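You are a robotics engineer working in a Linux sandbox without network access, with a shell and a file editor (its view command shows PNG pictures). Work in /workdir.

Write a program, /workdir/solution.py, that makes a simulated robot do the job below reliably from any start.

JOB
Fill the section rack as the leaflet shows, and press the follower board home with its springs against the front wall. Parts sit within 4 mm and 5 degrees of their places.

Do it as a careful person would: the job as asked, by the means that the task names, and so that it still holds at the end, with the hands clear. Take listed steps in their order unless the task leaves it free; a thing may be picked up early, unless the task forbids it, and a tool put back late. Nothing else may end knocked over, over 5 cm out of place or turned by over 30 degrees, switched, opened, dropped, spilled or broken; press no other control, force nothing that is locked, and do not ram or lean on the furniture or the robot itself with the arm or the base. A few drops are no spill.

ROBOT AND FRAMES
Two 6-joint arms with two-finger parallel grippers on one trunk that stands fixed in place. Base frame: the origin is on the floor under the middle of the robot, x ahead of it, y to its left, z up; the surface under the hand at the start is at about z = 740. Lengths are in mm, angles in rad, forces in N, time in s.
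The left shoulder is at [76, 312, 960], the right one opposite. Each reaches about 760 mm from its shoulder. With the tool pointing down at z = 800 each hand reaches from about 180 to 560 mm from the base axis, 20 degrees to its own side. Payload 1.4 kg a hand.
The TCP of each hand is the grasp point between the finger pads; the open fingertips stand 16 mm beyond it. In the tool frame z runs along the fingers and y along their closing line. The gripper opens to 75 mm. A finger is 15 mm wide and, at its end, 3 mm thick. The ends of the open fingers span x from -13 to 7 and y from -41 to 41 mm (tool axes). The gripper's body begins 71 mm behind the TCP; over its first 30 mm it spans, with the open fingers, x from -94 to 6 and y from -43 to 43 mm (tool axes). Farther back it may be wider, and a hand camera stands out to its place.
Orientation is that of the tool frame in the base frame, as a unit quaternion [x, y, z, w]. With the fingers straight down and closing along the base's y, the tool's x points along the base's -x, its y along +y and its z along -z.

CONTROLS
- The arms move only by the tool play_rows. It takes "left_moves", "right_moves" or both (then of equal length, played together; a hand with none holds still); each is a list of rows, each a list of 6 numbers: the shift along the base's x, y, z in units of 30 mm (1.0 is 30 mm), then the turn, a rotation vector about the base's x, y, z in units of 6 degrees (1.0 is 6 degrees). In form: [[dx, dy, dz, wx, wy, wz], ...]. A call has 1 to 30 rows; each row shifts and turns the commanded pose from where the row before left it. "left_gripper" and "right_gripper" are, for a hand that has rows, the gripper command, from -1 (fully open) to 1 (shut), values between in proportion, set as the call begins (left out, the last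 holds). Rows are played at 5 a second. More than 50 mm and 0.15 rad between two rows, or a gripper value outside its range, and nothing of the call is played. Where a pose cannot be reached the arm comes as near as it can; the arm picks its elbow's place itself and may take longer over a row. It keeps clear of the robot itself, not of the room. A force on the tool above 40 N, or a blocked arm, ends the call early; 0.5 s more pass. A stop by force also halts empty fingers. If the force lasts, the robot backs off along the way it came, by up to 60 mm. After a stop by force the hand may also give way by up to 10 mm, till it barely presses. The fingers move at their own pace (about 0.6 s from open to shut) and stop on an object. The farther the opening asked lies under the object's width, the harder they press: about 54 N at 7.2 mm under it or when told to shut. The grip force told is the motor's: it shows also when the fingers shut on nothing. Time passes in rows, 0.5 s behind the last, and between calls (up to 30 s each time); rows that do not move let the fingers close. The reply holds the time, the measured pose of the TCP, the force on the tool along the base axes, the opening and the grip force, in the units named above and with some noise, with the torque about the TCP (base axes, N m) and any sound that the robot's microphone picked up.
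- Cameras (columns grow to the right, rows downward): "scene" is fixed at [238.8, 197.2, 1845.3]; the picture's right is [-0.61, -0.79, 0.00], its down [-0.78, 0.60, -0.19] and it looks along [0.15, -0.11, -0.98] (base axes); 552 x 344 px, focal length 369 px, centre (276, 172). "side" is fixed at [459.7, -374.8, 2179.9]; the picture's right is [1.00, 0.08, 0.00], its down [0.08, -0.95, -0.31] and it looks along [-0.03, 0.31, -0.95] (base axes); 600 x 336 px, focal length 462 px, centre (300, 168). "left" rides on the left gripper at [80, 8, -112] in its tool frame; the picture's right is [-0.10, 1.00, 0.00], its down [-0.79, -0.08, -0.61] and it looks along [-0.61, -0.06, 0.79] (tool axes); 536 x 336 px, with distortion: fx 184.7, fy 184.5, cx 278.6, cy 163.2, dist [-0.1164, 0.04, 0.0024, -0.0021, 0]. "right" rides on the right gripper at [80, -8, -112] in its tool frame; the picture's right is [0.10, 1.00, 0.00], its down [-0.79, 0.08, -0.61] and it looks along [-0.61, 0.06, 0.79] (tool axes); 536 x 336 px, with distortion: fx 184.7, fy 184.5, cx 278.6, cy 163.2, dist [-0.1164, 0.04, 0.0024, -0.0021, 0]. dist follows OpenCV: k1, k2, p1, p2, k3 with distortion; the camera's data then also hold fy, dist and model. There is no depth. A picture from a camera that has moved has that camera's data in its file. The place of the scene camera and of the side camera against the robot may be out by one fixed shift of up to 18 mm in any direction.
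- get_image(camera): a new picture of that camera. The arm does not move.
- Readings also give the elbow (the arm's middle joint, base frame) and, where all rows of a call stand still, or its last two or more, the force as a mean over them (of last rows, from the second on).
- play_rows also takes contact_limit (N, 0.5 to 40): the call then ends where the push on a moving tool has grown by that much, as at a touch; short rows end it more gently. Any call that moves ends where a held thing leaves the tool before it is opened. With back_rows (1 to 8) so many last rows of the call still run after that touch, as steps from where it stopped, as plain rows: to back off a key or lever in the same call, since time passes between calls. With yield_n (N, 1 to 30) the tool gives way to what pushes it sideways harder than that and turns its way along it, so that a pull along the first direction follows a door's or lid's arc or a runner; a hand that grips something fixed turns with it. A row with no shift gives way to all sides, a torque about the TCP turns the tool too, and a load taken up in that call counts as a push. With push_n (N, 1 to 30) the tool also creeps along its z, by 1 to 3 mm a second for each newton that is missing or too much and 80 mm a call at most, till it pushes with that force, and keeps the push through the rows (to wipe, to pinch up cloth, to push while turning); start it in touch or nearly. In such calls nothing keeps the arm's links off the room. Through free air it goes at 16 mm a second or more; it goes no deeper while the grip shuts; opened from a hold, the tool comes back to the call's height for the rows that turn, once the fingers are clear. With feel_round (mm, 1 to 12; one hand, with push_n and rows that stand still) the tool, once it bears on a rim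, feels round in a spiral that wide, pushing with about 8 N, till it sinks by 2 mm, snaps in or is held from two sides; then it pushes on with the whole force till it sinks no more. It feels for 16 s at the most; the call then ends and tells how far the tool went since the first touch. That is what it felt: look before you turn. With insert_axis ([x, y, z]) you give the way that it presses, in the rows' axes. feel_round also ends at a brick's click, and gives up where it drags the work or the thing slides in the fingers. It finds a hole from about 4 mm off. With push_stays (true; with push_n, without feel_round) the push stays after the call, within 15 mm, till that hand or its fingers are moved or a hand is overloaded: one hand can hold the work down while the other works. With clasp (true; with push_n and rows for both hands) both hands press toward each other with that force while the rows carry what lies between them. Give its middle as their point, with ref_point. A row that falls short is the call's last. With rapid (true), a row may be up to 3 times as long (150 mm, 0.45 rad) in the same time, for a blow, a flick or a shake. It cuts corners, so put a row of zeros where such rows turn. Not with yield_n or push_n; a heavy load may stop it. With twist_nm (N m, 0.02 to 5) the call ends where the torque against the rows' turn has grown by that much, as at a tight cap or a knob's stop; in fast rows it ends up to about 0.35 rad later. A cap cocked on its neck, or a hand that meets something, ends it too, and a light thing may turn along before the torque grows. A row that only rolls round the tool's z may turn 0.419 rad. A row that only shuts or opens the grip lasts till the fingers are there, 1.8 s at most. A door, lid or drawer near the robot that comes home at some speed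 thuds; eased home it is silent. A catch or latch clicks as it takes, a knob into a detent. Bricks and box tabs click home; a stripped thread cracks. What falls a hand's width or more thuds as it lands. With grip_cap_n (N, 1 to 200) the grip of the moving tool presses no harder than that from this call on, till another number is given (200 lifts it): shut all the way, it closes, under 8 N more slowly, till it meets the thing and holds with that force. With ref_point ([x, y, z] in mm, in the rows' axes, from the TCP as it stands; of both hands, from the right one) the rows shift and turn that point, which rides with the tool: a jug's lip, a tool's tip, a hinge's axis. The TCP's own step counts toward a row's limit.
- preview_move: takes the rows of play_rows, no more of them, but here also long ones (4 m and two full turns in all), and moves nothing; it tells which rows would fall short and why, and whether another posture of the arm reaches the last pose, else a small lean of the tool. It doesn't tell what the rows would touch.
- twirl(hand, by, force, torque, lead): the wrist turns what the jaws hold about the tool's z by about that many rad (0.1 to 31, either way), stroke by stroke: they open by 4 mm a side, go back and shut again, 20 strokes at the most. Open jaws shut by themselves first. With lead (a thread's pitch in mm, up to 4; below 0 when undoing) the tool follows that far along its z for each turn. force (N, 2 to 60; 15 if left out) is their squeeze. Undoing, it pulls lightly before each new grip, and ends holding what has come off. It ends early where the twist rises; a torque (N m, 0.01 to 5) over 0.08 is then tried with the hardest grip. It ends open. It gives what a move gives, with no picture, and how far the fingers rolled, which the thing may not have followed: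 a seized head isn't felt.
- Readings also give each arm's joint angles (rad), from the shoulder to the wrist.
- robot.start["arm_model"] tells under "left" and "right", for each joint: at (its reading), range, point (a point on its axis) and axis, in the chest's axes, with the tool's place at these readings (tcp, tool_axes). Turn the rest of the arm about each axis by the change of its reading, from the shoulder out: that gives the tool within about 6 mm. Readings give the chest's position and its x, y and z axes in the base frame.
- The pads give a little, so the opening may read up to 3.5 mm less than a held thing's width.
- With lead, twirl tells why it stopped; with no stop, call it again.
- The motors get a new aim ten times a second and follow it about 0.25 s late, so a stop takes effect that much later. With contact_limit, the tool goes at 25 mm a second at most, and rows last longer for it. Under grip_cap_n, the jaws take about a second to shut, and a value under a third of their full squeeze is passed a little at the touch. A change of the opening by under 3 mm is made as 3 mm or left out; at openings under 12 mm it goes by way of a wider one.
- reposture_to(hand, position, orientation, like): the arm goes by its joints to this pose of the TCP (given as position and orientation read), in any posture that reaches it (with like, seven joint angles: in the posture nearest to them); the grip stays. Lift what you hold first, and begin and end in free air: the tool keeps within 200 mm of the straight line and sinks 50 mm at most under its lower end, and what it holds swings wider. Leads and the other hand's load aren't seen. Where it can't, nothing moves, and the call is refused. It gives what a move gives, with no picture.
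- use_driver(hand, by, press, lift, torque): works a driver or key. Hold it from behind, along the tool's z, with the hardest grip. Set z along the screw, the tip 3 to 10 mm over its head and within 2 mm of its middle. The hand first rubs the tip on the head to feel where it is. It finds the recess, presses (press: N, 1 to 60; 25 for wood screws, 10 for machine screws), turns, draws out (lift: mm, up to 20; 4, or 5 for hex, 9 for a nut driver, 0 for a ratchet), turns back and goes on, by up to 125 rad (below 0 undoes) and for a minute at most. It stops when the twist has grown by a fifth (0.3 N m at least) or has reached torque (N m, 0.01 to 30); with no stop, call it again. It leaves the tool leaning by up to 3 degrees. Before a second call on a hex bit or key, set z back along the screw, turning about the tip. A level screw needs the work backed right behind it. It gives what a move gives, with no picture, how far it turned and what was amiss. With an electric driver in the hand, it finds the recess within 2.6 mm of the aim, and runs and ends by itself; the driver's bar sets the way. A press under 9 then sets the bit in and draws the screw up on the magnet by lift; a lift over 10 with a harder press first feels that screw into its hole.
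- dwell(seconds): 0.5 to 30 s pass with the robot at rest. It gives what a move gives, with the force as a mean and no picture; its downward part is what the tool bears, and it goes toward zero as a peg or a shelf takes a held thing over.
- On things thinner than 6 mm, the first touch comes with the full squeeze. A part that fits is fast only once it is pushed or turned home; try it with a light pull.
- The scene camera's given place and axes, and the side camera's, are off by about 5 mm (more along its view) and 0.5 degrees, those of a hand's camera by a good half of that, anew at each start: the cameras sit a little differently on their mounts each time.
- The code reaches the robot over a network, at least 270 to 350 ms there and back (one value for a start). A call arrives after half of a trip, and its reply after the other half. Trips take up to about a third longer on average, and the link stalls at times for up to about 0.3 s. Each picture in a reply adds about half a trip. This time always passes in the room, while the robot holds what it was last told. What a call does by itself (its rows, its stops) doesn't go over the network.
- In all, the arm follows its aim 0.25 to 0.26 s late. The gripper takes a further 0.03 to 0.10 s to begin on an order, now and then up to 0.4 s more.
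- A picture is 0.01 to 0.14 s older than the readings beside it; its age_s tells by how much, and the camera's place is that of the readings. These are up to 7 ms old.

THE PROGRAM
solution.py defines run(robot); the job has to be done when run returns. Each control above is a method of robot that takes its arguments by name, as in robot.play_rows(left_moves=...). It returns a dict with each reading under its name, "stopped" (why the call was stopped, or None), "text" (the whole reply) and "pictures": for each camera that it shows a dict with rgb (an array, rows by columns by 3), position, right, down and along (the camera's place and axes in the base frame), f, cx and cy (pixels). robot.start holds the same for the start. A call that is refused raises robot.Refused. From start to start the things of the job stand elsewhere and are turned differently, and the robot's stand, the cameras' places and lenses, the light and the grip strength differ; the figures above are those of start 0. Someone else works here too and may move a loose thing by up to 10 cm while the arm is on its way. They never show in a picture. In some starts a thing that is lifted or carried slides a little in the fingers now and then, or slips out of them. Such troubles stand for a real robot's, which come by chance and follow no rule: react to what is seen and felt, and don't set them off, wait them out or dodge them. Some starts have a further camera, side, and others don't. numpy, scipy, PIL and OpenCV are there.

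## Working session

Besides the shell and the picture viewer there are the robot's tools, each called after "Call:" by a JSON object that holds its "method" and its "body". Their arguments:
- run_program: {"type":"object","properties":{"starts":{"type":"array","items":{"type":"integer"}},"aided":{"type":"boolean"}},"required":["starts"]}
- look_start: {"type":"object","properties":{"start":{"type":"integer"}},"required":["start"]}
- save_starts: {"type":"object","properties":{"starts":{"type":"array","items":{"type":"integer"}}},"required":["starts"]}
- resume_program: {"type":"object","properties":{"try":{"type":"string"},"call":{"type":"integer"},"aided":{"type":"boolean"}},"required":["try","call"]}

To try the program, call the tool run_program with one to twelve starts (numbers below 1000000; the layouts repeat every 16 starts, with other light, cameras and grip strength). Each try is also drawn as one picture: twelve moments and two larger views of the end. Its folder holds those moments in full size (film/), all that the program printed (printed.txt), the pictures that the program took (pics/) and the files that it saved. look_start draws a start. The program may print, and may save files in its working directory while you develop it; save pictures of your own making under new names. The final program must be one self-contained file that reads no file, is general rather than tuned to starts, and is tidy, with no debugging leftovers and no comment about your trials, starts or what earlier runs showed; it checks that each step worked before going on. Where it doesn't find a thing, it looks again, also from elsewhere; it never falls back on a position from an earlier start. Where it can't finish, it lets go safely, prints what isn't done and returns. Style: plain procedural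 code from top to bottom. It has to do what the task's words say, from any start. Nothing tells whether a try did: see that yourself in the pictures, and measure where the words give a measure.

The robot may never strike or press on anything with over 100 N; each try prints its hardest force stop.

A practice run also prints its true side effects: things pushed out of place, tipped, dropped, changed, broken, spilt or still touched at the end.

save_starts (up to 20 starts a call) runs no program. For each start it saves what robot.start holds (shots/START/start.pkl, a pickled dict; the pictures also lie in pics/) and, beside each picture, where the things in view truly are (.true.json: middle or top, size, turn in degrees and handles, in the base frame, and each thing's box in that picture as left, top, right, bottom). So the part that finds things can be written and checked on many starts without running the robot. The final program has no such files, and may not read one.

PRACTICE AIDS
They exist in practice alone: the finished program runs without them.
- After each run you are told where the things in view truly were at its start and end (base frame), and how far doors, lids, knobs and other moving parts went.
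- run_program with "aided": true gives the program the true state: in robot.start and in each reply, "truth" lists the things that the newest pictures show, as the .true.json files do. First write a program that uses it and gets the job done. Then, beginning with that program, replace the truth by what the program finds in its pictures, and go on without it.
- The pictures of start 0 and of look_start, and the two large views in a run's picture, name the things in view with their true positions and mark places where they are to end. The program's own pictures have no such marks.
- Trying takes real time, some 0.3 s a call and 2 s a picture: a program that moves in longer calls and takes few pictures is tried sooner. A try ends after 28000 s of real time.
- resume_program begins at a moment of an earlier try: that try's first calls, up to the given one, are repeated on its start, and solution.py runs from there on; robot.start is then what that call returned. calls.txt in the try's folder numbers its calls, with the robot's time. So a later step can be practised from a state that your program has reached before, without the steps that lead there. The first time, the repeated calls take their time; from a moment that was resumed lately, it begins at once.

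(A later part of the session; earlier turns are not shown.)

```bash
cd /workdir; cat src/35_search.py src/40_motion.py src/50_paths.py
```

```text
# ---------------------------------------------------------------- finding things

CELL = 2.0
AREA = np.stack(np.meshgrid(np.arange(100, 868, CELL), np.arange(-640, 640, CELL)), -1)
COUNT = {'separator': 3, 'section': 8, 'follower': 1}
APART = {'rack': (0, 0), 'separator': (123, 11), 'follower': (118, 15),
         'section': (54, 24), 'leaning section': (54, 24), 'tipped section': (54, 24), 'lying section': (40, 40)}
# How a section may come to rest when it falls, and how far above the table.
ASTRAY = (('lying section', 8), ('lying section', 110), ('leaning section', 6), ('leaning section', 110))


def edges_in(image, faint):
    """A picture's edges as numbers under 1 with the doubled direction of their slope as phase."""
    step = ((cv2.Sobel(image, -1, 1, 0) + 1j * cv2.Sobel(image, -1, 0, 1)) ** 2).sum(-1)
    return step / (np.abs(step) + faint ** 2)


def likeness(W, views, kind, poses, mm=1.2):
    """How well the edges of a thing at each of many poses lie on those of the views, blurred by so much."""
    points, along, total = SHAPES[kind]['points'][::2], SHAPES[kind]['along'][::2], 0
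    for view in views:
        M = inverse(eye_of(W, view)) @ poses
        X = apply(M, points).reshape(-1, 3)
        uv, D = project(view, X)
        way = np.einsum('nij,nj->ni', D, (along @ M[:, :3, :3].swapaxes(1, 2)).reshape(-1, 3)) @ [1, 1j]
        blur = mm * view['focal'][0] / np.linalg.norm(X[::50], axis=1).mean()
        edges = gaussian_filter(edges_in(view['image'], 45), blur) * view['free']
        match = -(pixels_at(edges, uv) * np.conj(way / (np.abs(way) + 0.1)) ** 2).real * (X[:, 2] > 20)
        total = total + match.reshape(len(poses), -1).mean(1)
    return total


def apart(kind, poses, M):
    """How far the corners of a thing at each of the poses are from where they are at M."""
    x, y = HALF[kind]
    corners = [(x, y, 0), (-x, -y, 0), (x, -y, HEIGHT[kind]), (-x, y, HEIGHT[kind])]
    return np.linalg.norm(apply(poses, corners) - apply(M, corners), axis=-1).max(-1)


def likeliest(W, views, kind, poses):
    """The numbers of up to three poses that match the views best and differ from each other."""
    scores, found = likeness(W, views, kind, poses), []
    least = 0.85 * scores.max()
    while len(found) < 3 and scores.max() > least:
        found.append(scores.argmax())
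        scores[apart(kind, poses, poses[found[-1]]) < 7] = -np.inf
    return found


def edge_map(W, views, kind, foot):
    """Edges at the height of a thing's top, summed over views, with their doubled direction as phase.

    A separator's top is a thin light line."""
    points = np.c_[AREA.reshape(-1, 2), np.full(AREA.size // 2, foot + HEIGHT[kind])]
    edges, cover = 0, 0
    for view in views:
        X = apply(inverse(eye_of(W, view)), points)
        uv = project(view, X)[0]
        sharp = np.clip((620 - np.linalg.norm(X, axis=1)) / 200, 0, 1) * (X[:, 2] > 20) * is_free(view, uv)
        uv, sharp = uv.reshape(AREA.shape).astype(np.float32), sharp.reshape(AREA.shape[:2])
        image = cv2.remap(view['image'], uv[..., 0], uv[..., 1], cv2.INTER_LINEAR)
        found = edges_in(image, 90)
        if kind == 'separator':
            red, line = image[..., 0], 0
            for way in np.exp(1j * np.arange(8) * np.pi / 8):
                sides = [cv2.warpAffine(red, np.c_[np.eye(2), [d * way.real, d * way.imag]], red.shape[::-1]) for d in (-2, 2)]
                line = line + np.maximum(red - np.maximum(*sides), 0) * way ** 2
            found = 0.5 * found + line / (np.abs(line) + 12)
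        edges, cover = edges + sharp * found, cover + sharp
    return edges / (cover + 1)


def footprint(kind, M, margin):
    """The cells of the search area that a thing covers."""
    return (np.abs((AREA - M[:2, 3]) @ M[:2, :2]) < np.add(HALF[kind], margin)).all(-1)


def candidates(W, views, kind, count, blur=0.5, raised_by=0):
    """The (score, pose) where the top of a further thing, on the table or raised above it, best matches the views."""
    foot = FOOT[kind] + raised_by
    edges = gaussian_filter(edge_map(W, views, kind, foot), blur).astype(np.complex64)
    for thing in W['things'][raised_by > 0:] if raised_by < 90 else []:
        edges[footprint(thing['kind'], pose_of(W, thing), 4)] = 0
    shape = sampled(kind, CELL)
    top = (shape['style'] == TOP) & (shape['points'][:, 2] > HEIGHT[kind] - 5)
    points, along = shape['points'][top], shape['along'][top]
    weight = np.ones(len(points)) / len(points)
    if kind == 'separator':
        # a mere line must end where the board does
        beyond = np.array([(s * x, 0, 0) for s in (-1, 1) for x in np.arange(120, 160, CELL)])
        points, along = np.r_[points, beyond], np.r_[along, 0 * beyond + [1, 0, 0]]
        weight = np.r_[weight, np.full(len(beyond), -0.7 / len(beyond))]
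    edges, best, yaws = fft2(edges), np.zeros(edges.shape), np.zeros(edges.shape)
    for yaw in np.arange(0, 90 if kind == 'rack' else 180, 4 if 'section' in kind else 1.5):
        cells, way = np.round(apply(turn(z=yaw), points) / CELL).astype(int), apply(turn(z=yaw), along)
        template = np.zeros(edges.shape, np.complex64)
        np.add.at(template, (cells[:, 1], cells[:, 0]), -weight * (way[:, 0] + 1j * way[:, 1]) ** 2)
        score = ifft2(edges * np.conj(fft2(template))).real
        best, yaws = np.maximum(best, score), np.where(score > best, yaw, yaws)
    found = []
    for _ in range(count):
        at = np.unravel_index(best.argmax(), best.shape)
        found.append((best[at], shift(*AREA[at], foot) @ turn(z=yaws[at])))
        best[footprint(kind, found[-1][1], APART[kind])] = 0
    return found


def trial_fit(W, views, kind, M, spread):
    """The pose, count of edge points and share of matched ones that views give a further thing at about M."""
    trial = fork(W)
    thing = add_thing(trial, kind, M, spread)
    dx, _, seen = fit(trial, views, [thing], np.zeros(len(trial['cov'])), (8, 5, 3, 2.5, 2))
    return M @ twist(dx[thing['at']]), *seen[0]


def best_guess(W, views, guesses):
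    """The (kind, pose, share) of that guess whose edges match the views best. A tipped section needs a clear lead."""
    results = []
    for kind, M in guesses:
        _, count, share = trial_fit(W, views, kind, M, standing(kind, 1, 0.3) * (1 if kind == 'rack' else 3))
        results.append((merit([(count, share)]) * (0.8 if kind == 'tipped section' else 1), kind, M, share))
    return max(results, key=lambda result: result[0])[1:]


def find_rack(W, views):
    """Find the rack with cameras that are still far off, and calibrate them on it."""
    seeds = []
    for view in views:
        for _, M in candidates(W, [view], 'rack', 2, 2.0):
            for angle in (0, 90):
                trial = fork(W)
                rack = add_thing(trial, 'rack', M @ turn(z=angle), standing('rack', 40, 5))
                seeds.append((update(trial, [view], [rack]), view, trial))
    _, first, trial = max(seeds, key=lambda seed: seed[0])
    rack, shown = rack_of(trial), set()
    rest = [view for view in views if view is not first]
    rest.sort(key=lambda view: (view['hand'] != first['hand'], -len(edge_points(trial, view, [rack], 0 * trial['cov'][0])[0])))
    for view in rest:
        if update(trial, [view], [rack], 6 if view['hand'] in shown else 24) > 100:
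            shown.add(view['hand'])
    if len(shown) < 2:
        return False
    # only the slots tell the rack's front from its back
    M = best_guess(dict(trial, things=[]), views, [('rack', rack['pose'] @ turn(z=angle)) for angle in (0, 180)])[1]
    put_at(trial, rack, M, standing('rack', 1, 0.3))
    W.update(trial)
    return True


def shown_in(W, views, things):
    """Take views one by one into the estimate, and tell which things any of them shows well."""
    shown = []
    for view in views:
        update(W, [view], things, 2)
        shown += [t for t in things if is_seen(t, 0.6) and t not in shown]
    return shown


def find_rack_again(W, views):
    """Look for the rack at its last place and then all over the table. It may have parts in it."""
    rack = rack_of(W)
    for M in [rack['pose']] + [M for _, M in candidates(dict(W, things=[]), views, 'rack', 3, 1.5)]:
        trial = fork(W)
        M = M @ turn(z=90 * round(yaw_of(inverse(M) @ rack['pose']) / 90))
        moved_to(trial, rack_of(trial), M, standing('rack', 4, 2))
        dx, _, seen = fit(trial, views, [rack_of(trial)], np.zeros(len(W['cov'])), (10, 7, 5, 3, 2.5, 2))
        if seen[0][1] > 0.55:
            moved_to(W, rack, M @ twist(dx[rack['at']]), standing('rack', 2, 1))
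            return True
    return False


def spring_sign(W, views, M):
    """How clearly the views show two dark springs on the -y face of a follower at M; below 0 on a plain face."""
    springs = apply(M, [(x, -13, z) for x in (-66, 66) for z in (55, 65, 75)])
    board = apply(M, [(x, -5.5, z) for x in (-25, 25) for z in (55, 65, 75)])
    solids = [(SHAPES[t['kind']]['boxes'], t['pose']) for t in W['things']]
    ratios = []
    for view in views:
        eye = eye_of(W, view)
        if apply(inverse(M), [eye[:3, 3]])[0, 1] < -60:
            red, shown = [], True
            for points in (springs, board):
                X = apply(inverse(eye), points)
                uv = project(view, X)[0].astype(np.float32)
                red.append(cv2.remap(view['image'], uv[None, :, 0], uv[None, :, 1], cv2.INTER_LINEAR)[0, :, 0])
                shown = shown & (X[:, 2] > 20) & is_free(view, uv) & ~is_hidden(points, eye[:3, 3], solids)
            ratios += list((red[0] / (red[1] + 1))[shown])
    return 0.8 - np.median(ratios) if len(ratios) > 3 else 0.0


def guesses_for(W, views, kind, M):
    """The (kind, pose) that a part may have whose top has been found; the top alone doesn't tell how it is turned."""
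    if kind == 'follower':
        return [(kind, max(M, M @ turn(z=180), key=lambda N: spring_sign(W, views, N)))]
    return [('section', M), ('tipped section', M)]


def missing(W, kind):
    part = kind.split()[-1]
    return COUNT[part] - sum(t['kind'].endswith(part) for t in W['things'])


def parts_of(W, views, kind):
    """The (kind, pose) of further standing parts. Their other edges must bear their tops out, unless they are thin."""
    for score, M in candidates(W, views, kind, missing(W, kind) + 3):
        if kind == 'separator':
            yield from [(kind, M)] * int(score > 0.29)
        elif gap(M[None, :3, 3], 'rack', rack_of(W)['pose']) > 15:
            found, M, share = best_guess(W, views, guesses_for(W, views, kind, M))
            yield from [(found, M)] * int(score + share > 0.86)


def tumbled(W, views, kind, M):
    """The pose near M, at any tilt, that matches the nearest views best."""
    views = sorted(views, key=lambda view: np.linalg.norm(eye_of(W, view)[:3, 3] - M[:3, 3]))[:9]
    middle = shift(z=HEIGHT[kind] / 2)
    for size in (1, 0.7, 0.5, 0.35, 0.2):
        moves = W['random'].normal(size=(500, 6)) * spread_of(10, 10, 8, 15, 15, 6) * size
        poses = M @ middle @ np.array([twist(move) for move in moves]) @ inverse(middle)
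        best = np.argsort(likeness(W, views, kind, poses, 5 * size))[-10:]
        M = M @ middle @ twist(moves[best].mean(0)) @ inverse(middle)
    return M


def find_fallen(W, views):
    """Look for a section that lies or leans somewhere, be it on the rack or in it. Returns whether one is found."""
    known, spread, found = [middle_of(t['kind'], t['pose']) for t in W['things']], spread_of(3, 3, 3, 3, 3, 2), []
    for kind, raised_by in ASTRAY:
        for _, M in candidates(W, views, kind, 3, 1.0, raised_by):
            M = tumbled(W, views, kind, M)
            for angle in (0, 90) if kind == 'lying section' else (0,):
                N, count, share = trial_fit(W, views, kind, M @ turn(z=angle), spread)
                if share > 0.56 and count > 250 and np.linalg.norm(known[1:] - middle_of(kind, N), axis=1).min() > 22:
                    found.append((share, kind, N))
    if found:
        _, kind, M = max(found, key=lambda result: result[0])
        shown_in(W, views, [add_thing(W, kind, M, spread)])
    return bool(found)


def find_parts(W, views):
    """Find anew all parts that aren't at their places. Returns whether none is missing."""
    forget(W, loose(W))
    for kind in ('section', 'follower', 'separator', 'tipped section'):
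        found = list(islice(parts_of(W, views, kind), missing(W, kind)))
        things = [add_thing(W, kind, M, standing(kind, 4, 2)) for kind, M in found]
        if things and kind != 'separator':
            shown_in(W, views, things)
    while missing(W, 'section') and find_fallen(W, views):
        pass
    return not any(missing(W, kind) for kind in COUNT)


# ---------------------------------------------------------------- moving
# A joint moves only once its command leads it by a friction band. Each move adds that lead, and
# learns from where the joint came to rest.

BAND = np.radians([0.45, 0.75, 0.55, 0.8, 0.7, 0.8])
BAND_PER_LOAD = np.radians([0.8, 0.6, 0.0])
SCATTER = np.radians([0.07, 0.14, 0.17, 0.17, 0.1, 0.1])
JOINT_SETS = [[j for j in range(6) if bits >> j & 1] for bits in range(1, 64)]
TIP_MARKS = np.array([(40, 0, 10), (-40, 0, 10), (0, 0, -30)], float)


def read(W, reply):
    """Take in a reply. The coarse joint readings are sharpened by the fine reading of the tool's place."""
    W['reading'] = reply
    for hand in HANDS:
        q = np.delete(reply[hand + '_joint angles'], 2)
        places = forward(hand, q + np.eye(7, 6, -1) * 1e-4)[:, :3, 3]
        J = (places[1:] - places[0]).T / 1e-4
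        W['joints'][hand] = q + J.T @ np.linalg.solve(J @ J.T + 1e4 * np.eye(3), reply[hand + '_position'] - places[0])
        W['opening'][hand] = reply[hand + '_gripper_width']


def new_world(robot):
    W = {'robot': robot, 'joints': {}, 'opening': {}, 'things': [], 'random': np.random.default_rng(0),
         'cal': {hand: np.zeros(len(ARM_SPREAD)) for hand in HANDS}, 'cov': np.diag(np.tile(ARM_SPREAD, 2) ** 2),
         'lead': {hand: np.zeros((2, 6)) for hand in HANDS}}
    for cal in W['cal'].values():
        cal[SAG], cal[BASE] = np.radians([0.4, -0.1, 0.6]), spread_of(0, 0, 0, 0, -0.5, 0)
    read(W, robot.start)
    W['trimmed_at'] = dict(W['joints'])
    W['command'] = {hand: forward(hand, W['joints'][hand]) for hand in HANDS}
    W['mount'] = {hand: inverse(W['command'][hand]) @ camera_of(robot.start['pictures'][hand]) for hand in HANDS}
    return W


def lead_for(W, hand, q, way):
    """What to add to the command of joints that go up (1), down (-1) or are to rest (0)."""
    band = BAND.copy()
    band[1:4] += BAND_PER_LOAD * np.abs(loads(q))
    down, up = W['lead'][hand]
    return way * band + np.where(way > 0, up, np.where(way < 0, down, (up + down) / 2))


def play(W, hand, commands):
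    """Send joint commands as rows."""
    rows, last = [], W['command'][hand]
    for M in forward(hand, np.clip(commands, Q_LOW + 0.004, Q_HIGH - 0.004)):
        for step in between(last, M, 29.0 if np.linalg.norm(M[:3, 3] - last[:3, 3]) < 49 else 25.0):
            # the robot takes rows to 0.1 mm and 0.0001 rad
            moved = np.round(step[:3, 3] - last[:3, 3], 1)
            turned = np.round(untwist(step @ inverse(last))[3:], 4)
            rows.append(np.r_[moved / 30, np.degrees(turned) / 6].tolist())
            last = pose(twist(np.r_[0, 0, 0, turned])[:3, :3] @ last[:3, :3], last[:3, 3] + moved)
    for first in range(0, len(rows), 30):
        reply = W['robot'].play_rows(**{hand + '_moves': rows[first:first + 30]})
        read(W, reply)
        W['command'][hand] = forward(hand, W['joints'][hand])
        need(not reply['stopped'] and 'out of reach' not in reply['text'], f"the {hand} arm stopped short: {reply['stopped']}")
    W['command'][hand] = last


def anchor(W, hand):
    """Rows count from the last commanded pose, which a stop leaves unsure. This sets it anew."""
    M = forward(hand, W['joints'][hand])
    read(W, W['robot'].reposture_to(hand=hand, position=M[:3, 3].tolist(), like=list(W['reading'][hand + '_joint angles']),
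                                    orientation=Rotation.from_matrix(M[:3, :3]).as_quat().tolist()))
    W['command'][hand] = M


def follow(W, hand, path, learn=False):
    """Lead the joints along a path of motor angles, one row each."""
    held, way, commands = W['joints'][hand], np.zeros(6), []
    for q in path:
        moving = np.abs(q - held) > 0.0006
        way, held = np.where(moving, np.sign(q - held), way), np.where(moving, q, held)
        commands.append(q + lead_for(W, hand, q, way))
    goal = path[-1]
    play(W, hand, np.array(commands + [commands[-1]] * 3 + [goal + lead_for(W, hand, goal, np.zeros(6))]))
    if learn:
        missed = np.clip(goal - W['joints'][hand], -0.01, 0.01) * [way < 0, way > 0]
        W['lead'][hand] = np.clip(W['lead'][hand] + 0.6 * missed, -0.02, 0.02)


def go_through(W, hand, tools, step=15.0, learn=False):
    """Take the tool in straight lines through poses."""
    tools = [tool_of(W, hand)] + tools
    path = joints_for(hand, W['cal'][hand], np.concatenate([between(A, B, step) for A, B in zip(tools, tools[1:])]))
    need(slack(path).min() > -0.02, f'a pose is out of the {hand} arm\'s reach')
    follow(W, hand, path, learn)


def misses(M, goal, marks):
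    """The ways (mm) that marks on the tool have to go from M to the goal; height counts half."""
    return (apply(goal, marks) - apply(M, marks)) * [1, 1, 0.5]


def error_to(W, hand, goal, marks=TIP_MARKS):
    return np.linalg.norm(misses(tool_of(W, hand), goal, marks), axis=1).max()


def nudge(W, hand, goal, marks):
    """Motor angles that bring the marks near the goal by moving few joints."""
    q, here = W['joints'][hand], tool_of(W, hand)
    miss = misses(here, goal, marks).ravel()
    J = misses(here, true_tool(hand, W['cal'][hand], q + np.eye(6) * 1e-4), marks).reshape(6, -1).T / 1e-4
    nudges = [(np.inf, q)]
    for joints in JOINT_SETS:
        dq = np.zeros(6)
        dq[joints] = np.linalg.solve(J[:, joints].T @ J[:, joints] + 400 * np.eye(len(joints)), J[:, joints].T @ miss)
        if slack(q + dq) > 0:
            nudges.append((((miss - J @ dq) ** 2).sum() + 0.3 * ((J * SCATTER)[:, joints] ** 2).sum(), q + dq))
    return min(nudges, key=lambda result: result[0])[1]


def settle(W, hand, goal, within, marks=TIP_MARKS):
    """Bring marks on the tool to where they are at the goal. Where it sticks, it hops."""
    for attempt in range(12):
        error = error_to(W, hand, goal, marks)
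        if error < within:
            return
        if error > 3.5 and attempt % 4 == 3:
            go_through(W, hand, [shift(z=9) @ tool_of(W, hand), shift(z=9) @ goal, shift(z=3) @ goal], 5)
        elif error > 6:
            go_through(W, hand, [goal], learn=True)
        else:
            follow(W, hand, [nudge(W, hand, goal, marks)], learn=True)
    need(error_to(W, hand, goal, marks) < 5, f'the {hand} hand does not come to its goal')


def set_grip(W, hand, opening):
    read(W, W['robot'].play_rows(**{hand + '_moves': [[0] * 6] * 5, hand + '_gripper': max(-1.0, 1 - opening / 37.5)}))


def snap(W, hand):
    return make_view(W, hand, W['robot'].get_image(camera=hand)['pictures'][hand])


# ---------------------------------------------------------------- ways through the air

CEILING = TABLE + RACK_HEIGHT
MARGIN = np.radians(2.5)


def carried_points(W, hand):
    thing = held_by(W, hand)
    load = [apply(thing['pose'], thing_points(thing['kind']))] if thing else []
    return np.concatenate([hand_points(W['opening'][hand])] + load)


def joint_steps(a, b, step=0.07):
    n = int(np.abs((b - a) * [1, 1, 0.8, 0.6, 0.6, 0.5]).max() / step) + 1
    return a + (b - a) * np.arange(1, n + 1)[:, None] / n


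def raised(W, hand, q, points, height):
    """The same arm with its shoulder raised until all points are above a height."""
    q = q.copy()
    for _ in range(8):
        short = height - apply(true_tool(hand, W['cal'][hand], q), points)[..., 2].min(-1)
        q[..., 1] -= np.maximum(short, 0) / 500
    return q


def way_up(W, hand, start, height):
    """Motor angles that lift the hand's or its load's lowest point straight up, leaning outward where the wrist needs it."""
    points, M = carried_points(W, hand), start
    low = apply(M, points)
    low = low[low[:, 2] < low[:, 2].min() + 8].mean(0)
    out = np.r_[low[:2] - shoulder(hand)[:2], 0]
    axis = np.cross(out / np.linalg.norm(out), [0, 0, 1])
    path, lean = [joints_for(hand, W['cal'][hand], start)], 0.0
    while apply(M, points)[:, 2].min() < height:
        for lean in np.arange(lean, 40):
            M = shift(*low + [0, 0, 12 * len(path)]) @ turn(*axis * lean) @ shift(*-low) @ start
            q = joints_for(hand, W['cal'][hand], M)
            if slack(q) > min(MARGIN, slack(path[0])):
                break
        else:
            break
        path.append(q)
    return path


def is_in_reach(W, hand, M):
    q = joints_for(hand, W['cal'][hand], M)
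    return slack(q) > 0 and body_room(hand, q) > -5


def ceiling_for(W, hand, M):
    """How high things reach on a hand's way to M. A lost section may lie on the rack.

    The other hand's load counts where the way begins or ends at it."""
    things, load = loose(W), held_by(W, other(hand))
    if load and gap(np.array([tool_of(W, hand), M])[:, :3, 3], load['kind'], pose_of(W, load)) < 60:
        things.append(load)
    tops = [apply(pose_of(W, t), thing_points(t['kind']))[:, 2].max() for t in things]
    return max([CEILING + 65 * (missing(W, 'section') > 0)] + tops)


def travel(W, hand, M, floor=TABLE):
    """Take the hand, with what it holds, over everything on the table and down to M, but not below a floor."""
    need(is_in_reach(W, hand, M), f'a pose is out of the {hand} arm\'s reach')
    points, ceiling = carried_points(W, hand), ceiling_for(W, hand, M)
    goal = raised(W, hand, joints_for(hand, W['cal'][hand], M), points, floor)
    path = way_up(W, hand, tool_of(W, hand), ceiling + 12)[1:]
    start = path[-1] if path else W['joints'][hand]
    over = raised(W, hand, np.r_[[start], joint_steps(start, goal)], points, ceiling + 32)
    path += list(joint_steps(start, over[0], 0.04)) + list(over) + [over[-1]] + list(joint_steps(over[-1], goal, 0.025))
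    follow(W, hand, np.array(path))


def aim(W, hand, eye, target):
    """The tool's pose that has its camera at the eye and the target in the free part of the picture."""
    d = np.subtract(target, eye)
    M = turn(z=np.degrees(np.arctan2(d[1], d[0]))) @ turn(y=20 - np.degrees(np.arctan2(np.hypot(d[0], d[1]), -d[2]))) @ DOWN
    return shift(*(eye - apply(M, [W['mount'][hand][:3, 3]])[0])) @ M


def park(W, hand):
    s = SIDE[hand]
    travel(W, hand, aim(W, hand, (220, 380 * s, 1100), (420, 400 * s, 800)), CEILING + 32)


def watch(W, hand, busy):
    """Take the idle hand to where its camera shows the rack from the side, clear of the other hand's poses."""
    middle = apply(rack_of(W)['pose'], [(0, 0, 130)])[0]
    room = cKDTree(apply(np.array(busy), carried_points(W, other(hand))).reshape(-1, 3))
    for aside in (220, 260, 300, 350, 400, 460) * (hand in free_hands(W)):
        goal = aim(W, hand, (max(middle[0] - 200, 190), middle[1] + aside * SIDE[hand], 1060), middle)
        if is_in_reach(W, hand, goal) and room.query(apply(goal, hand_points(75)))[0].min() > 90:
            if error_to(W, hand, goal) > 20:
                travel(W, hand, goal)
                set_grip(W, hand, 75)
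            return
    park(W, hand)
```

```bash
cd /workdir; cat src/60_plan.py
```

```text
# ---------------------------------------------------------------- places and grasps

SEAT = {'section': RACK_FLOOR, 'separator': 16.0, 'follower': RACK_FLOOR}
SEPARATOR_TOP = SEAT['separator'] + HEIGHT['separator']
ROWS = (SLOTS[0] + 25.7, SLOTS[1] + 25.7, SLOTS[2] + 25.7, SLOTS[2] - 25.4)
COLUMNS = (-54.3, 54.3)
# The leaflet's order; the places of one step may be filled in any order.
STEPS = ([('separator', [shift(0, y, SEAT['separator'])]) for y in SLOTS]
         + [('section', [shift(x, y, SEAT['section']) for x in COLUMNS]) for y in ROWS]
         + [('follower', [shift(0, -97.5, SEAT['follower'])])])
TIP = {'section': 5.0, 'separator': 4.0, 'follower': 2.5}


def pinch(x, y, z, heading, lean, tilt=0, depth=0):
    """The tool in a thing's frame, with its fingertips so deep past a point. It leans about its closing line."""
    return shift(x, y, z) @ turn(z=heading) @ turn(x=tilt) @ turn(y=lean) @ DOWN @ shift(z=depth - 16)


def grasp_set(width, grasps):
    poses, costs = zip(*grasps)
    return {'width': width, 'poses': np.array(poses), 'costs': np.array(costs, float)}


def top_grasps(kind, width, depth, aside, tilts, span):
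    """Grasps across a part's top edge that keep the fingers within a span of its middle."""
    grasps = []
    for heading, lean, tilt, along in product((0, 180), range(-35, 36, 5), tilts, (0, -0.5, 0.5, -1, 1)):
        M = pinch(along * aside, 0, HEIGHT[kind] - 1.5, heading, lean, tilt, depth + width / 2 * abs(np.sin(np.radians(tilt))))
        points = apply(M, hand_points(width))
        if np.abs(points[points[:, 2] < HEIGHT[kind] + 3, 0]).max() < span:
            grasps.append((M, (lean / 25) ** 2 + (tilt / 9) ** 2 + 0.7 * along ** 2))
    return grasp_set(width, grasps)


def wall_grasps():
    """Grasps on a side wall of a section, slanting down into either face, with the inner finger clear of rails and comb."""
    grasps, lying = [], shift(z=TABLE)
    for x, s, lean in product((-52.5, 52.5), (1, -1), range(36, 73, 6)):
        M = pinch(x, -13, 52, 90 * s, -lean * s)
        if clearance(apply(lying @ LIES['lying section'][0] @ M, hand_points(21)), [('lying section', lying)]) > 3:
            grasps += [(turn(z=face) @ M, 3 + ((lean - 50) / 20) ** 2) for face in (0, 180)]
    return grasp_set(3.0, grasps)


# The frames of a fallen section in which a rail is its top.
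LIES = {'leaning section': [np.eye(4)],
        'lying section': [turn(z=angle) @ shift(0, -54, 24) @ turn(x=-90) for angle in (0, 180)],
        'tipped section': [turn(z=angle) @ shift(-54, 0, 54) @ turn(y=90) for angle in (0, 180)]}
TOPS = {'section': top_grasps('section', 2 * NOTCH, 17, 15, (0, -5, 5, -10, 10, -18, 18), 29),
        'separator': top_grasps('separator', 2.0, 20, 50, (0,), 110),
        'follower': top_grasps('follower', 10.0, 12, 25, (0,), 55)}
# In the rack there is room for the fingertips only.
NIPS = dict(TOPS, section=top_grasps('section', 2 * NOTCH, 8, 15, (0, -5, 5, -10, 10), 29))
WALLS = wall_grasps()
SHOULDERS = grasp_set(48.0, [(turn(z=end) @ pinch(52.5, 0, 95, 90 - 90 * s, lean * s, 0, 12), 2 + ((lean - 45) / 20) ** 2)
                             for end, s, lean in product((0, 180), (1, -1), range(25, 66, 10))])
ENDS = grasp_set(10.0, [(turn(z=end) @ pinch(x, 0, HEIGHT['follower'] - 1.5, 90 - 90 * s, lean * s, 0, 15), (x / 50) ** 2)
                        for end, s, x, lean in product((0, 180), (1, -1), (90, 96), (45, 55))])
RIMS = grasp_set(11.5, [(turn(z=side) @ pinch(0, -out, RACK_HEIGHT, heading, lean, 0, 18), (lean / 20) ** 2)
                        for (side, out), heading, lean in product(((0, 119.5), (90, 115), (180, 119.5), (270, 115)), (0, 180), (0, -15, 15))])


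def posed(kind, place, x, y, height, tip_x=0.0, tip_y=0.0):
    """A pose beside a place in the rack, tipped about the rack's axes, with its lowest corner at a height."""
    M = turn(x=tip_x) @ turn(y=tip_y)
    low = apply(M, foot_points(kind))[:, 2].min()
    return shift(place[0, 3] + x, place[1, 3] + y, height - low) @ M @ pose(place[:3, :3])


def neighbours(W, place):
    return [t for t in placed(W) if t['place'][1, 3] == place[1, 3] and t['place'][0, 3] != place[0, 3]]


def low_end(W, hand, place):
    """The sign of the rack's x at the end that goes in first: the one at a neighbour, or at a side wall, or the nearer one."""
    x = -place[0, 3] if neighbours(W, place) else place[0, 3]
    return np.sign(x or apply(inverse(rack_of(W)['pose']), [shoulder(hand)])[0, 0])


def arrival(W, hand, kind, place):
    return posed(kind, place, 0, 0, RACK_HEIGHT + 20, 0, TIP[kind] * low_end(W, hand, place))


def open_places(W, places):
    return [M for M in places if not any(np.allclose(M[:3, 3], t['place'][:3, 3]) for t in placed(W))]


# ---------------------------------------------------------------- choosing what to do
# A way is a thing, a hand, a grasp and a goal, with a cost that grows as the arm loses its sureness.

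def strain(W, hand, tools, bent):
    """The cost of being near a joint's end or the body, or of an elbow bent by less than so many degrees, at the worst pose."""
    q = joints_for(hand, W['cal'][hand], np.array(tools))
    spare, elbow, room = np.degrees(slack(q).min(0)), np.degrees(q[..., 2].min(0)), body_room(hand, q).min(0)
    cost = 0.6 * np.maximum(0, 9 - spare) + (np.maximum(0, bent - elbow) / 8) ** 2 + 0.2 * np.maximum(0, 20 - room)
    return np.where((spare > 2.5) & (room > 2), cost, np.inf)


def picking(W, hand, tools):
    return strain(W, hand, [tools, tools @ shift(z=-40), shift(z=25) @ tools], 48)


def placing(W, rack, hand, kind, place, grasps):
    poses = [place, arrival(W, hand, kind, place), posed(kind, place, 0, 0, SEPARATOR_TOP)]
    poses += [posed(kind, place, 0, 0, SEPARATOR_TOP, 8)] * (kind == 'section')
    return strain(W, hand, [rack @ M @ grasps for M in poses], 62)


def spins(kind, places):
    return [place @ turn(z=angle) for place in places for angle in ((0,) if kind == 'follower' else (0, 180))]


def solids_but(W, thing):
    return [(t['kind'], t['pose']) for t in W['things'] if t is not thing and not t['hand']]


def best_of(costs, count):
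    return [k for k in np.argsort(costs)[:count] if np.isfinite(costs[k])]


def has_room(W, way, M):
    """Whether the open hand can come down to its grasp on the thing at M, and leave it again."""
    at = M @ way['grasp']
    tools = np.array([at, at @ shift(z=-20), at @ shift(z=-40), shift(z=30) @ at @ shift(z=-40)])
    return clearance(apply(tools, hand_points(way['width'] + way['spare'])), solids_but(W, way['thing'])).min() > way['spare'] / 3 - 4


def ways_with(thing, hand, grasps, costs, count, spare=18, **more):
    """The cheapest ways to take a thing with one of a set of grasps, with the fingers opened so much wider than it."""
    return [dict(more, cost=costs[k], thing=thing, hand=hand, grasp=grasps['poses'][k], width=grasps['width'], spare=spare)
            for k in best_of(costs, count)]


def cheapest(ways):
    return sorted(ways, key=lambda way: way['cost'])


def picks(W, thing):
    """Ways to take a loose part that have room."""
    kind, ways = thing['kind'], []
    sets = [TOPS[kind]] * int(thing['pose'][2, 2] > 0.75)
    if kind == 'section':
        sets.append(SHOULDERS if abs(thing['pose'][2, 0]) > 0.7 else WALLS)
    for hand, grasps in product(free_hands(W), sets):
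        costs = grasps['costs'] + picking(W, hand, thing['pose'] @ grasps['poses'])
        roomy = ways_with(thing, hand, grasps, costs, 24) + ways_with(thing, hand, grasps, costs + 3, 24, 10)
        ways += list(islice((way for way in roomy if has_room(W, way, thing['pose'])), 8))
    return ways


def release_height(W, thing, place, grasp, opening):
    """The lowest height in the rack at which the fingers have room to let go of a part, or None."""
    heights = np.arange(place[2, 3], 36)
    tools = np.array([rack_of(W)['pose'] @ posed(thing['kind'], place, 0, 0, height) @ grasp for height in heights])
    fits = clearance(apply(tools, hand_points(opening)), solids_but(W, thing)) > 1
    return heights[fits.argmax()] if fits.any() else None


def ways_in(W, rack, kind, places, count):
    """The cheapest ways to bring a loose part of a kind to one of the places."""
    things, grasps, ways = loose(W, kind), TOPS[kind], []
    for hand in HANDS:
        taking = [grasps['costs'] + picking(W, hand, thing['pose'] @ grasps['poses']) for thing in things]
        for place in spins(kind, places):
            put = placing(W, rack, hand, kind, place, grasps['poses'])
            for thing, pick in zip(things, taking):
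                ways += ways_with(thing, hand, grasps, pick + put, count, goal=place)
    return cheapest(ways)


def best_way_in(W, kind, places):
    for way in ways_in(W, rack_of(W)['pose'], kind, places, 12):
        if (has_room(W, way, way['thing']['pose'])
                and release_height(W, way['thing'], way['goal'], way['grasp'], way['width'] + 4) is not None):
            return way
    return None


def best_place(W, thing, places):
    """The (cost, place) that suits the hold on a thing best."""
    rack, kind, hold = rack_of(W)['pose'], thing['kind'], inverse(thing['pose'])
    return min(((placing(W, rack, thing['hand'], kind, M, hold), M) for M in spins(kind, places)), key=lambda pair: pair[0])


def easiest_hold(W, rack, kind, places, hands=HANDS):
    """The (cost, hand, grasp) that suits one of the places best, wherever the part may come from."""
    grasps = TOPS[kind]
    holds = [(grasps['costs'] + placing(W, rack, hand, kind, place, grasps['poses']), hand) for hand in hands for place in places]
    costs, hand = min(holds, key=lambda hold: hold[0].min())
    return costs.min(), hand, grasps['poses'][costs.argmin()]


def free_spots(W, thing, keep_out):
    """Poses on the known part of the table where a thing stands well clear of everything else."""
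    low, high = W['table']
    spots = np.array([shift(*p) for p in grid(low[0], high[0], low[1], high[1], TABLE, TABLE)])
    spots = (spots[:, None] @ about(2, np.radians(yaw_of(thing['pose']) + np.arange(0, 360, 15)))).reshape(-1, 4, 4)
    feet = apply(spots, foot_points(thing['kind']))
    borne = apply(spots, foot_points(thing['kind']) * [0.6, 1, 1])[..., :2]
    free = ((borne > low) & (borne < high)).all((1, 2))
    for kind, M in solids_but(W, thing) + W['stands'] + keep_out:
        free[free] = gap(feet[free], kind, M) > 18
    return spots[free]


def best_move(W, things, keep_out, next_hold=None):
    """The cheapest way to stand one of the things on a free spot, from which a hand can take it with a next grasp."""
    ways = []
    for thing in things:
        spots = free_spots(W, thing, keep_out)
        toll = np.linalg.norm(spots[:, :3, 3] - thing['pose'][:3, 3], axis=1) / 150
        toll += (3 - (spots * thing['pose'])[:, :3, :3].sum((1, 2))) / 2
        if next_hold:
            toll = toll + 2 * picking(W, next_hold[0], spots @ next_hold[1])
        spots, toll = spots[best_of(toll, 5000)], toll[best_of(toll, 5000)]
        for way in picks(W, thing):
            costs = way['cost'] + toll + picking(W, way['hand'], spots @ way['grasp'])
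            ways += [dict(way, cost=costs[n], goal=spots[n]) for n in best_of(costs, 100)]
    return next((way for way in cheapest(ways) if has_room(W, dict(way, spare=18), way['goal'])), None)


def best_righting(W, things):
    """The cheapest way to stand one of the things that are fallen sections up on a free spot."""
    ways = []
    for thing, lie in [(thing, lie) for thing in things for lie in LIES.get(thing['kind'], [])]:
        trial = fork(W)
        section = trial['things'][W['things'].index(thing)]
        section.update(kind='section', pose=thing['pose'] @ lie)
        way = best_move(trial, [section], [])
        ways += [dict(way, thing=thing, lie=lie)] if way else []
    return min(ways, key=lambda way: way['cost'], default=None)


def best_takeover(W, thing, giver, hold, places):
    """The cheapest way for the other hand to take a board, at a spot in the air, that the giver has in a hold."""
    hand, kind, grasps, ways = other(giver), thing['kind'], TOPS[thing['kind']], []
    spots = np.array([shift(*p) for p in grid(240, 440, -160, 160, CEILING + 15, CEILING + 15)])
    spots = (spots[:, None] @ about(2, np.radians(range(0, 360, 15)))).reshape(-1, 4, 4)
    giving, points = picking(W, giver, spots @ hold), hand_points(grasps['width'] + 18)
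    room = cKDTree(apply(hold, points)).query(apply(grasps['poses'], points))[0].min(1)
    for place in spins(kind, places):
        costs = grasps['costs'] + placing(W, rack_of(W)['pose'], hand, kind, place, grasps['poses'])
        for way in ways_with(thing, hand, grasps, np.where(room > 35, costs + 100 / (room + 1), np.inf), 6):
            toll = giving + picking(W, hand, spots @ way['grasp'])
            ways += [dict(way, cost=way['cost'] + toll[n], goal=spots[n]) for n in best_of(toll, 1)]
    return min(ways, key=lambda way: way['cost'], default=None)


def best_offer(W, thing, places):
    """The cheapest way to take the follower by an end, so that the other hand can take it over."""
    ways = []
    for hand in HANDS:
        for way in ways_with(thing, hand, ENDS, ENDS['costs'] + picking(W, hand, thing['pose'] @ ENDS['poses']), 24):
            taking = has_room(W, way, thing['pose']) and best_takeover(W, thing, hand, way['grasp'], places)
            ways += [dict(way, cost=way['cost'] + taking['cost'], goal=taking['goal'])] if taking else []
    return min(ways, key=lambda way: way['cost'], default=None)


def best_regrasp(W, thing):
    """The cheapest way to take a part that is in the rack by its top again."""
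    grasps, ways = NIPS[thing['kind']], []
    for hand in HANDS:
        costs = grasps['costs'] + sum(picking(W, hand, M @ grasps['poses']) for M in (thing['pose'], rack_of(W)['pose'] @ thing['place']))
        ways += ways_with(thing, hand, grasps, costs, 20, 10) + ways_with(thing, hand, grasps, costs + 10, 20, 6)
    return next((way for way in cheapest(ways) if has_room(W, way, thing['pose'])), None)


def in_the_way(W, goal):
    """The ground that the rack sweeps on its way to a goal, and the loose things that it would hit or shut in."""
    swept, trial, blockers = [('rack', M) for M in between(rack_of(W)['pose'], goal, 20)], fork(W), []
    rack_of(trial)['pose'] = goal
    for thing, copy in zip(loose(W), loose(trial)):
        gaps = [gap(apply(thing['pose'], foot_points(thing['kind'])), *solid) for solid in swept]
        if min(gaps) < 7 or (gaps[-1] < 40 and not any(way['cost'] < 8 for way in picks(trial, copy)) and picks(W, thing)):
            blockers.append(thing)
    return swept, blockers


def rack_cost(W, rack):
    """What it costs to fill the open places with the rack at a pose."""
    costs = []
    for kind, places in STEPS:
        for place in open_places(W, places) if loose(W, kind) else []:
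            left, right = (min(easiest_hold(W, rack, kind, [place], [hand])[0], 20) for hand in HANDS)
            if kind == 'section':
                costs.append(0.9 * min(left, right) + 0.1 * max(left, right))
            else:
                ways = ways_in(W, rack, kind, [place], 1)
                costs.append(ways[0]['cost'] if ways else min(left, right) + (5 if kind == 'follower' else 30))
    return max(costs, default=0) + 0.1 * sum(costs)


def best_rack_move(W):
    """The way to drag the rack that pays best, or None if it may stay. Sections may be in that way."""
    rack, grasps = rack_of(W), RIMS
    best, least = None, rack_cost(W, rack['pose']) - 1
    for dx, dy in product(range(0, -161, -20), range(-60, 61, 20)):
        goal = shift(dx, dy) @ rack['pose']
        cost = np.hypot(dx, dy) / 35
        if cost < least and apply(goal, foot_points('rack'))[:, 0].min() > max(W['table'][0][0] - 30, 215):
            cost += rack_cost(W, goal)
            blockers = in_the_way(W, goal)[1] if cost < least else []
            cost += sum(1.5 if t['kind'] == 'section' else np.inf for t in blockers)
            if cost < least:
                best, least = goal, cost
    ways = []
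    for hand in free_hands(W) if best is not None else []:
        costs = grasps['costs'] + sum(picking(W, hand, M @ grasps['poses']) for M in (rack['pose'], best))
        # a pull from the front keeps the rack straight
        costs += (rack['pose'] @ grasps['poses'])[:, 0, 3] / 50
        ways += ways_with(rack, hand, grasps, costs, 10, goal=best)
    return next((way for way in cheapest(ways) if has_room(W, way, rack['pose'])), None)
```

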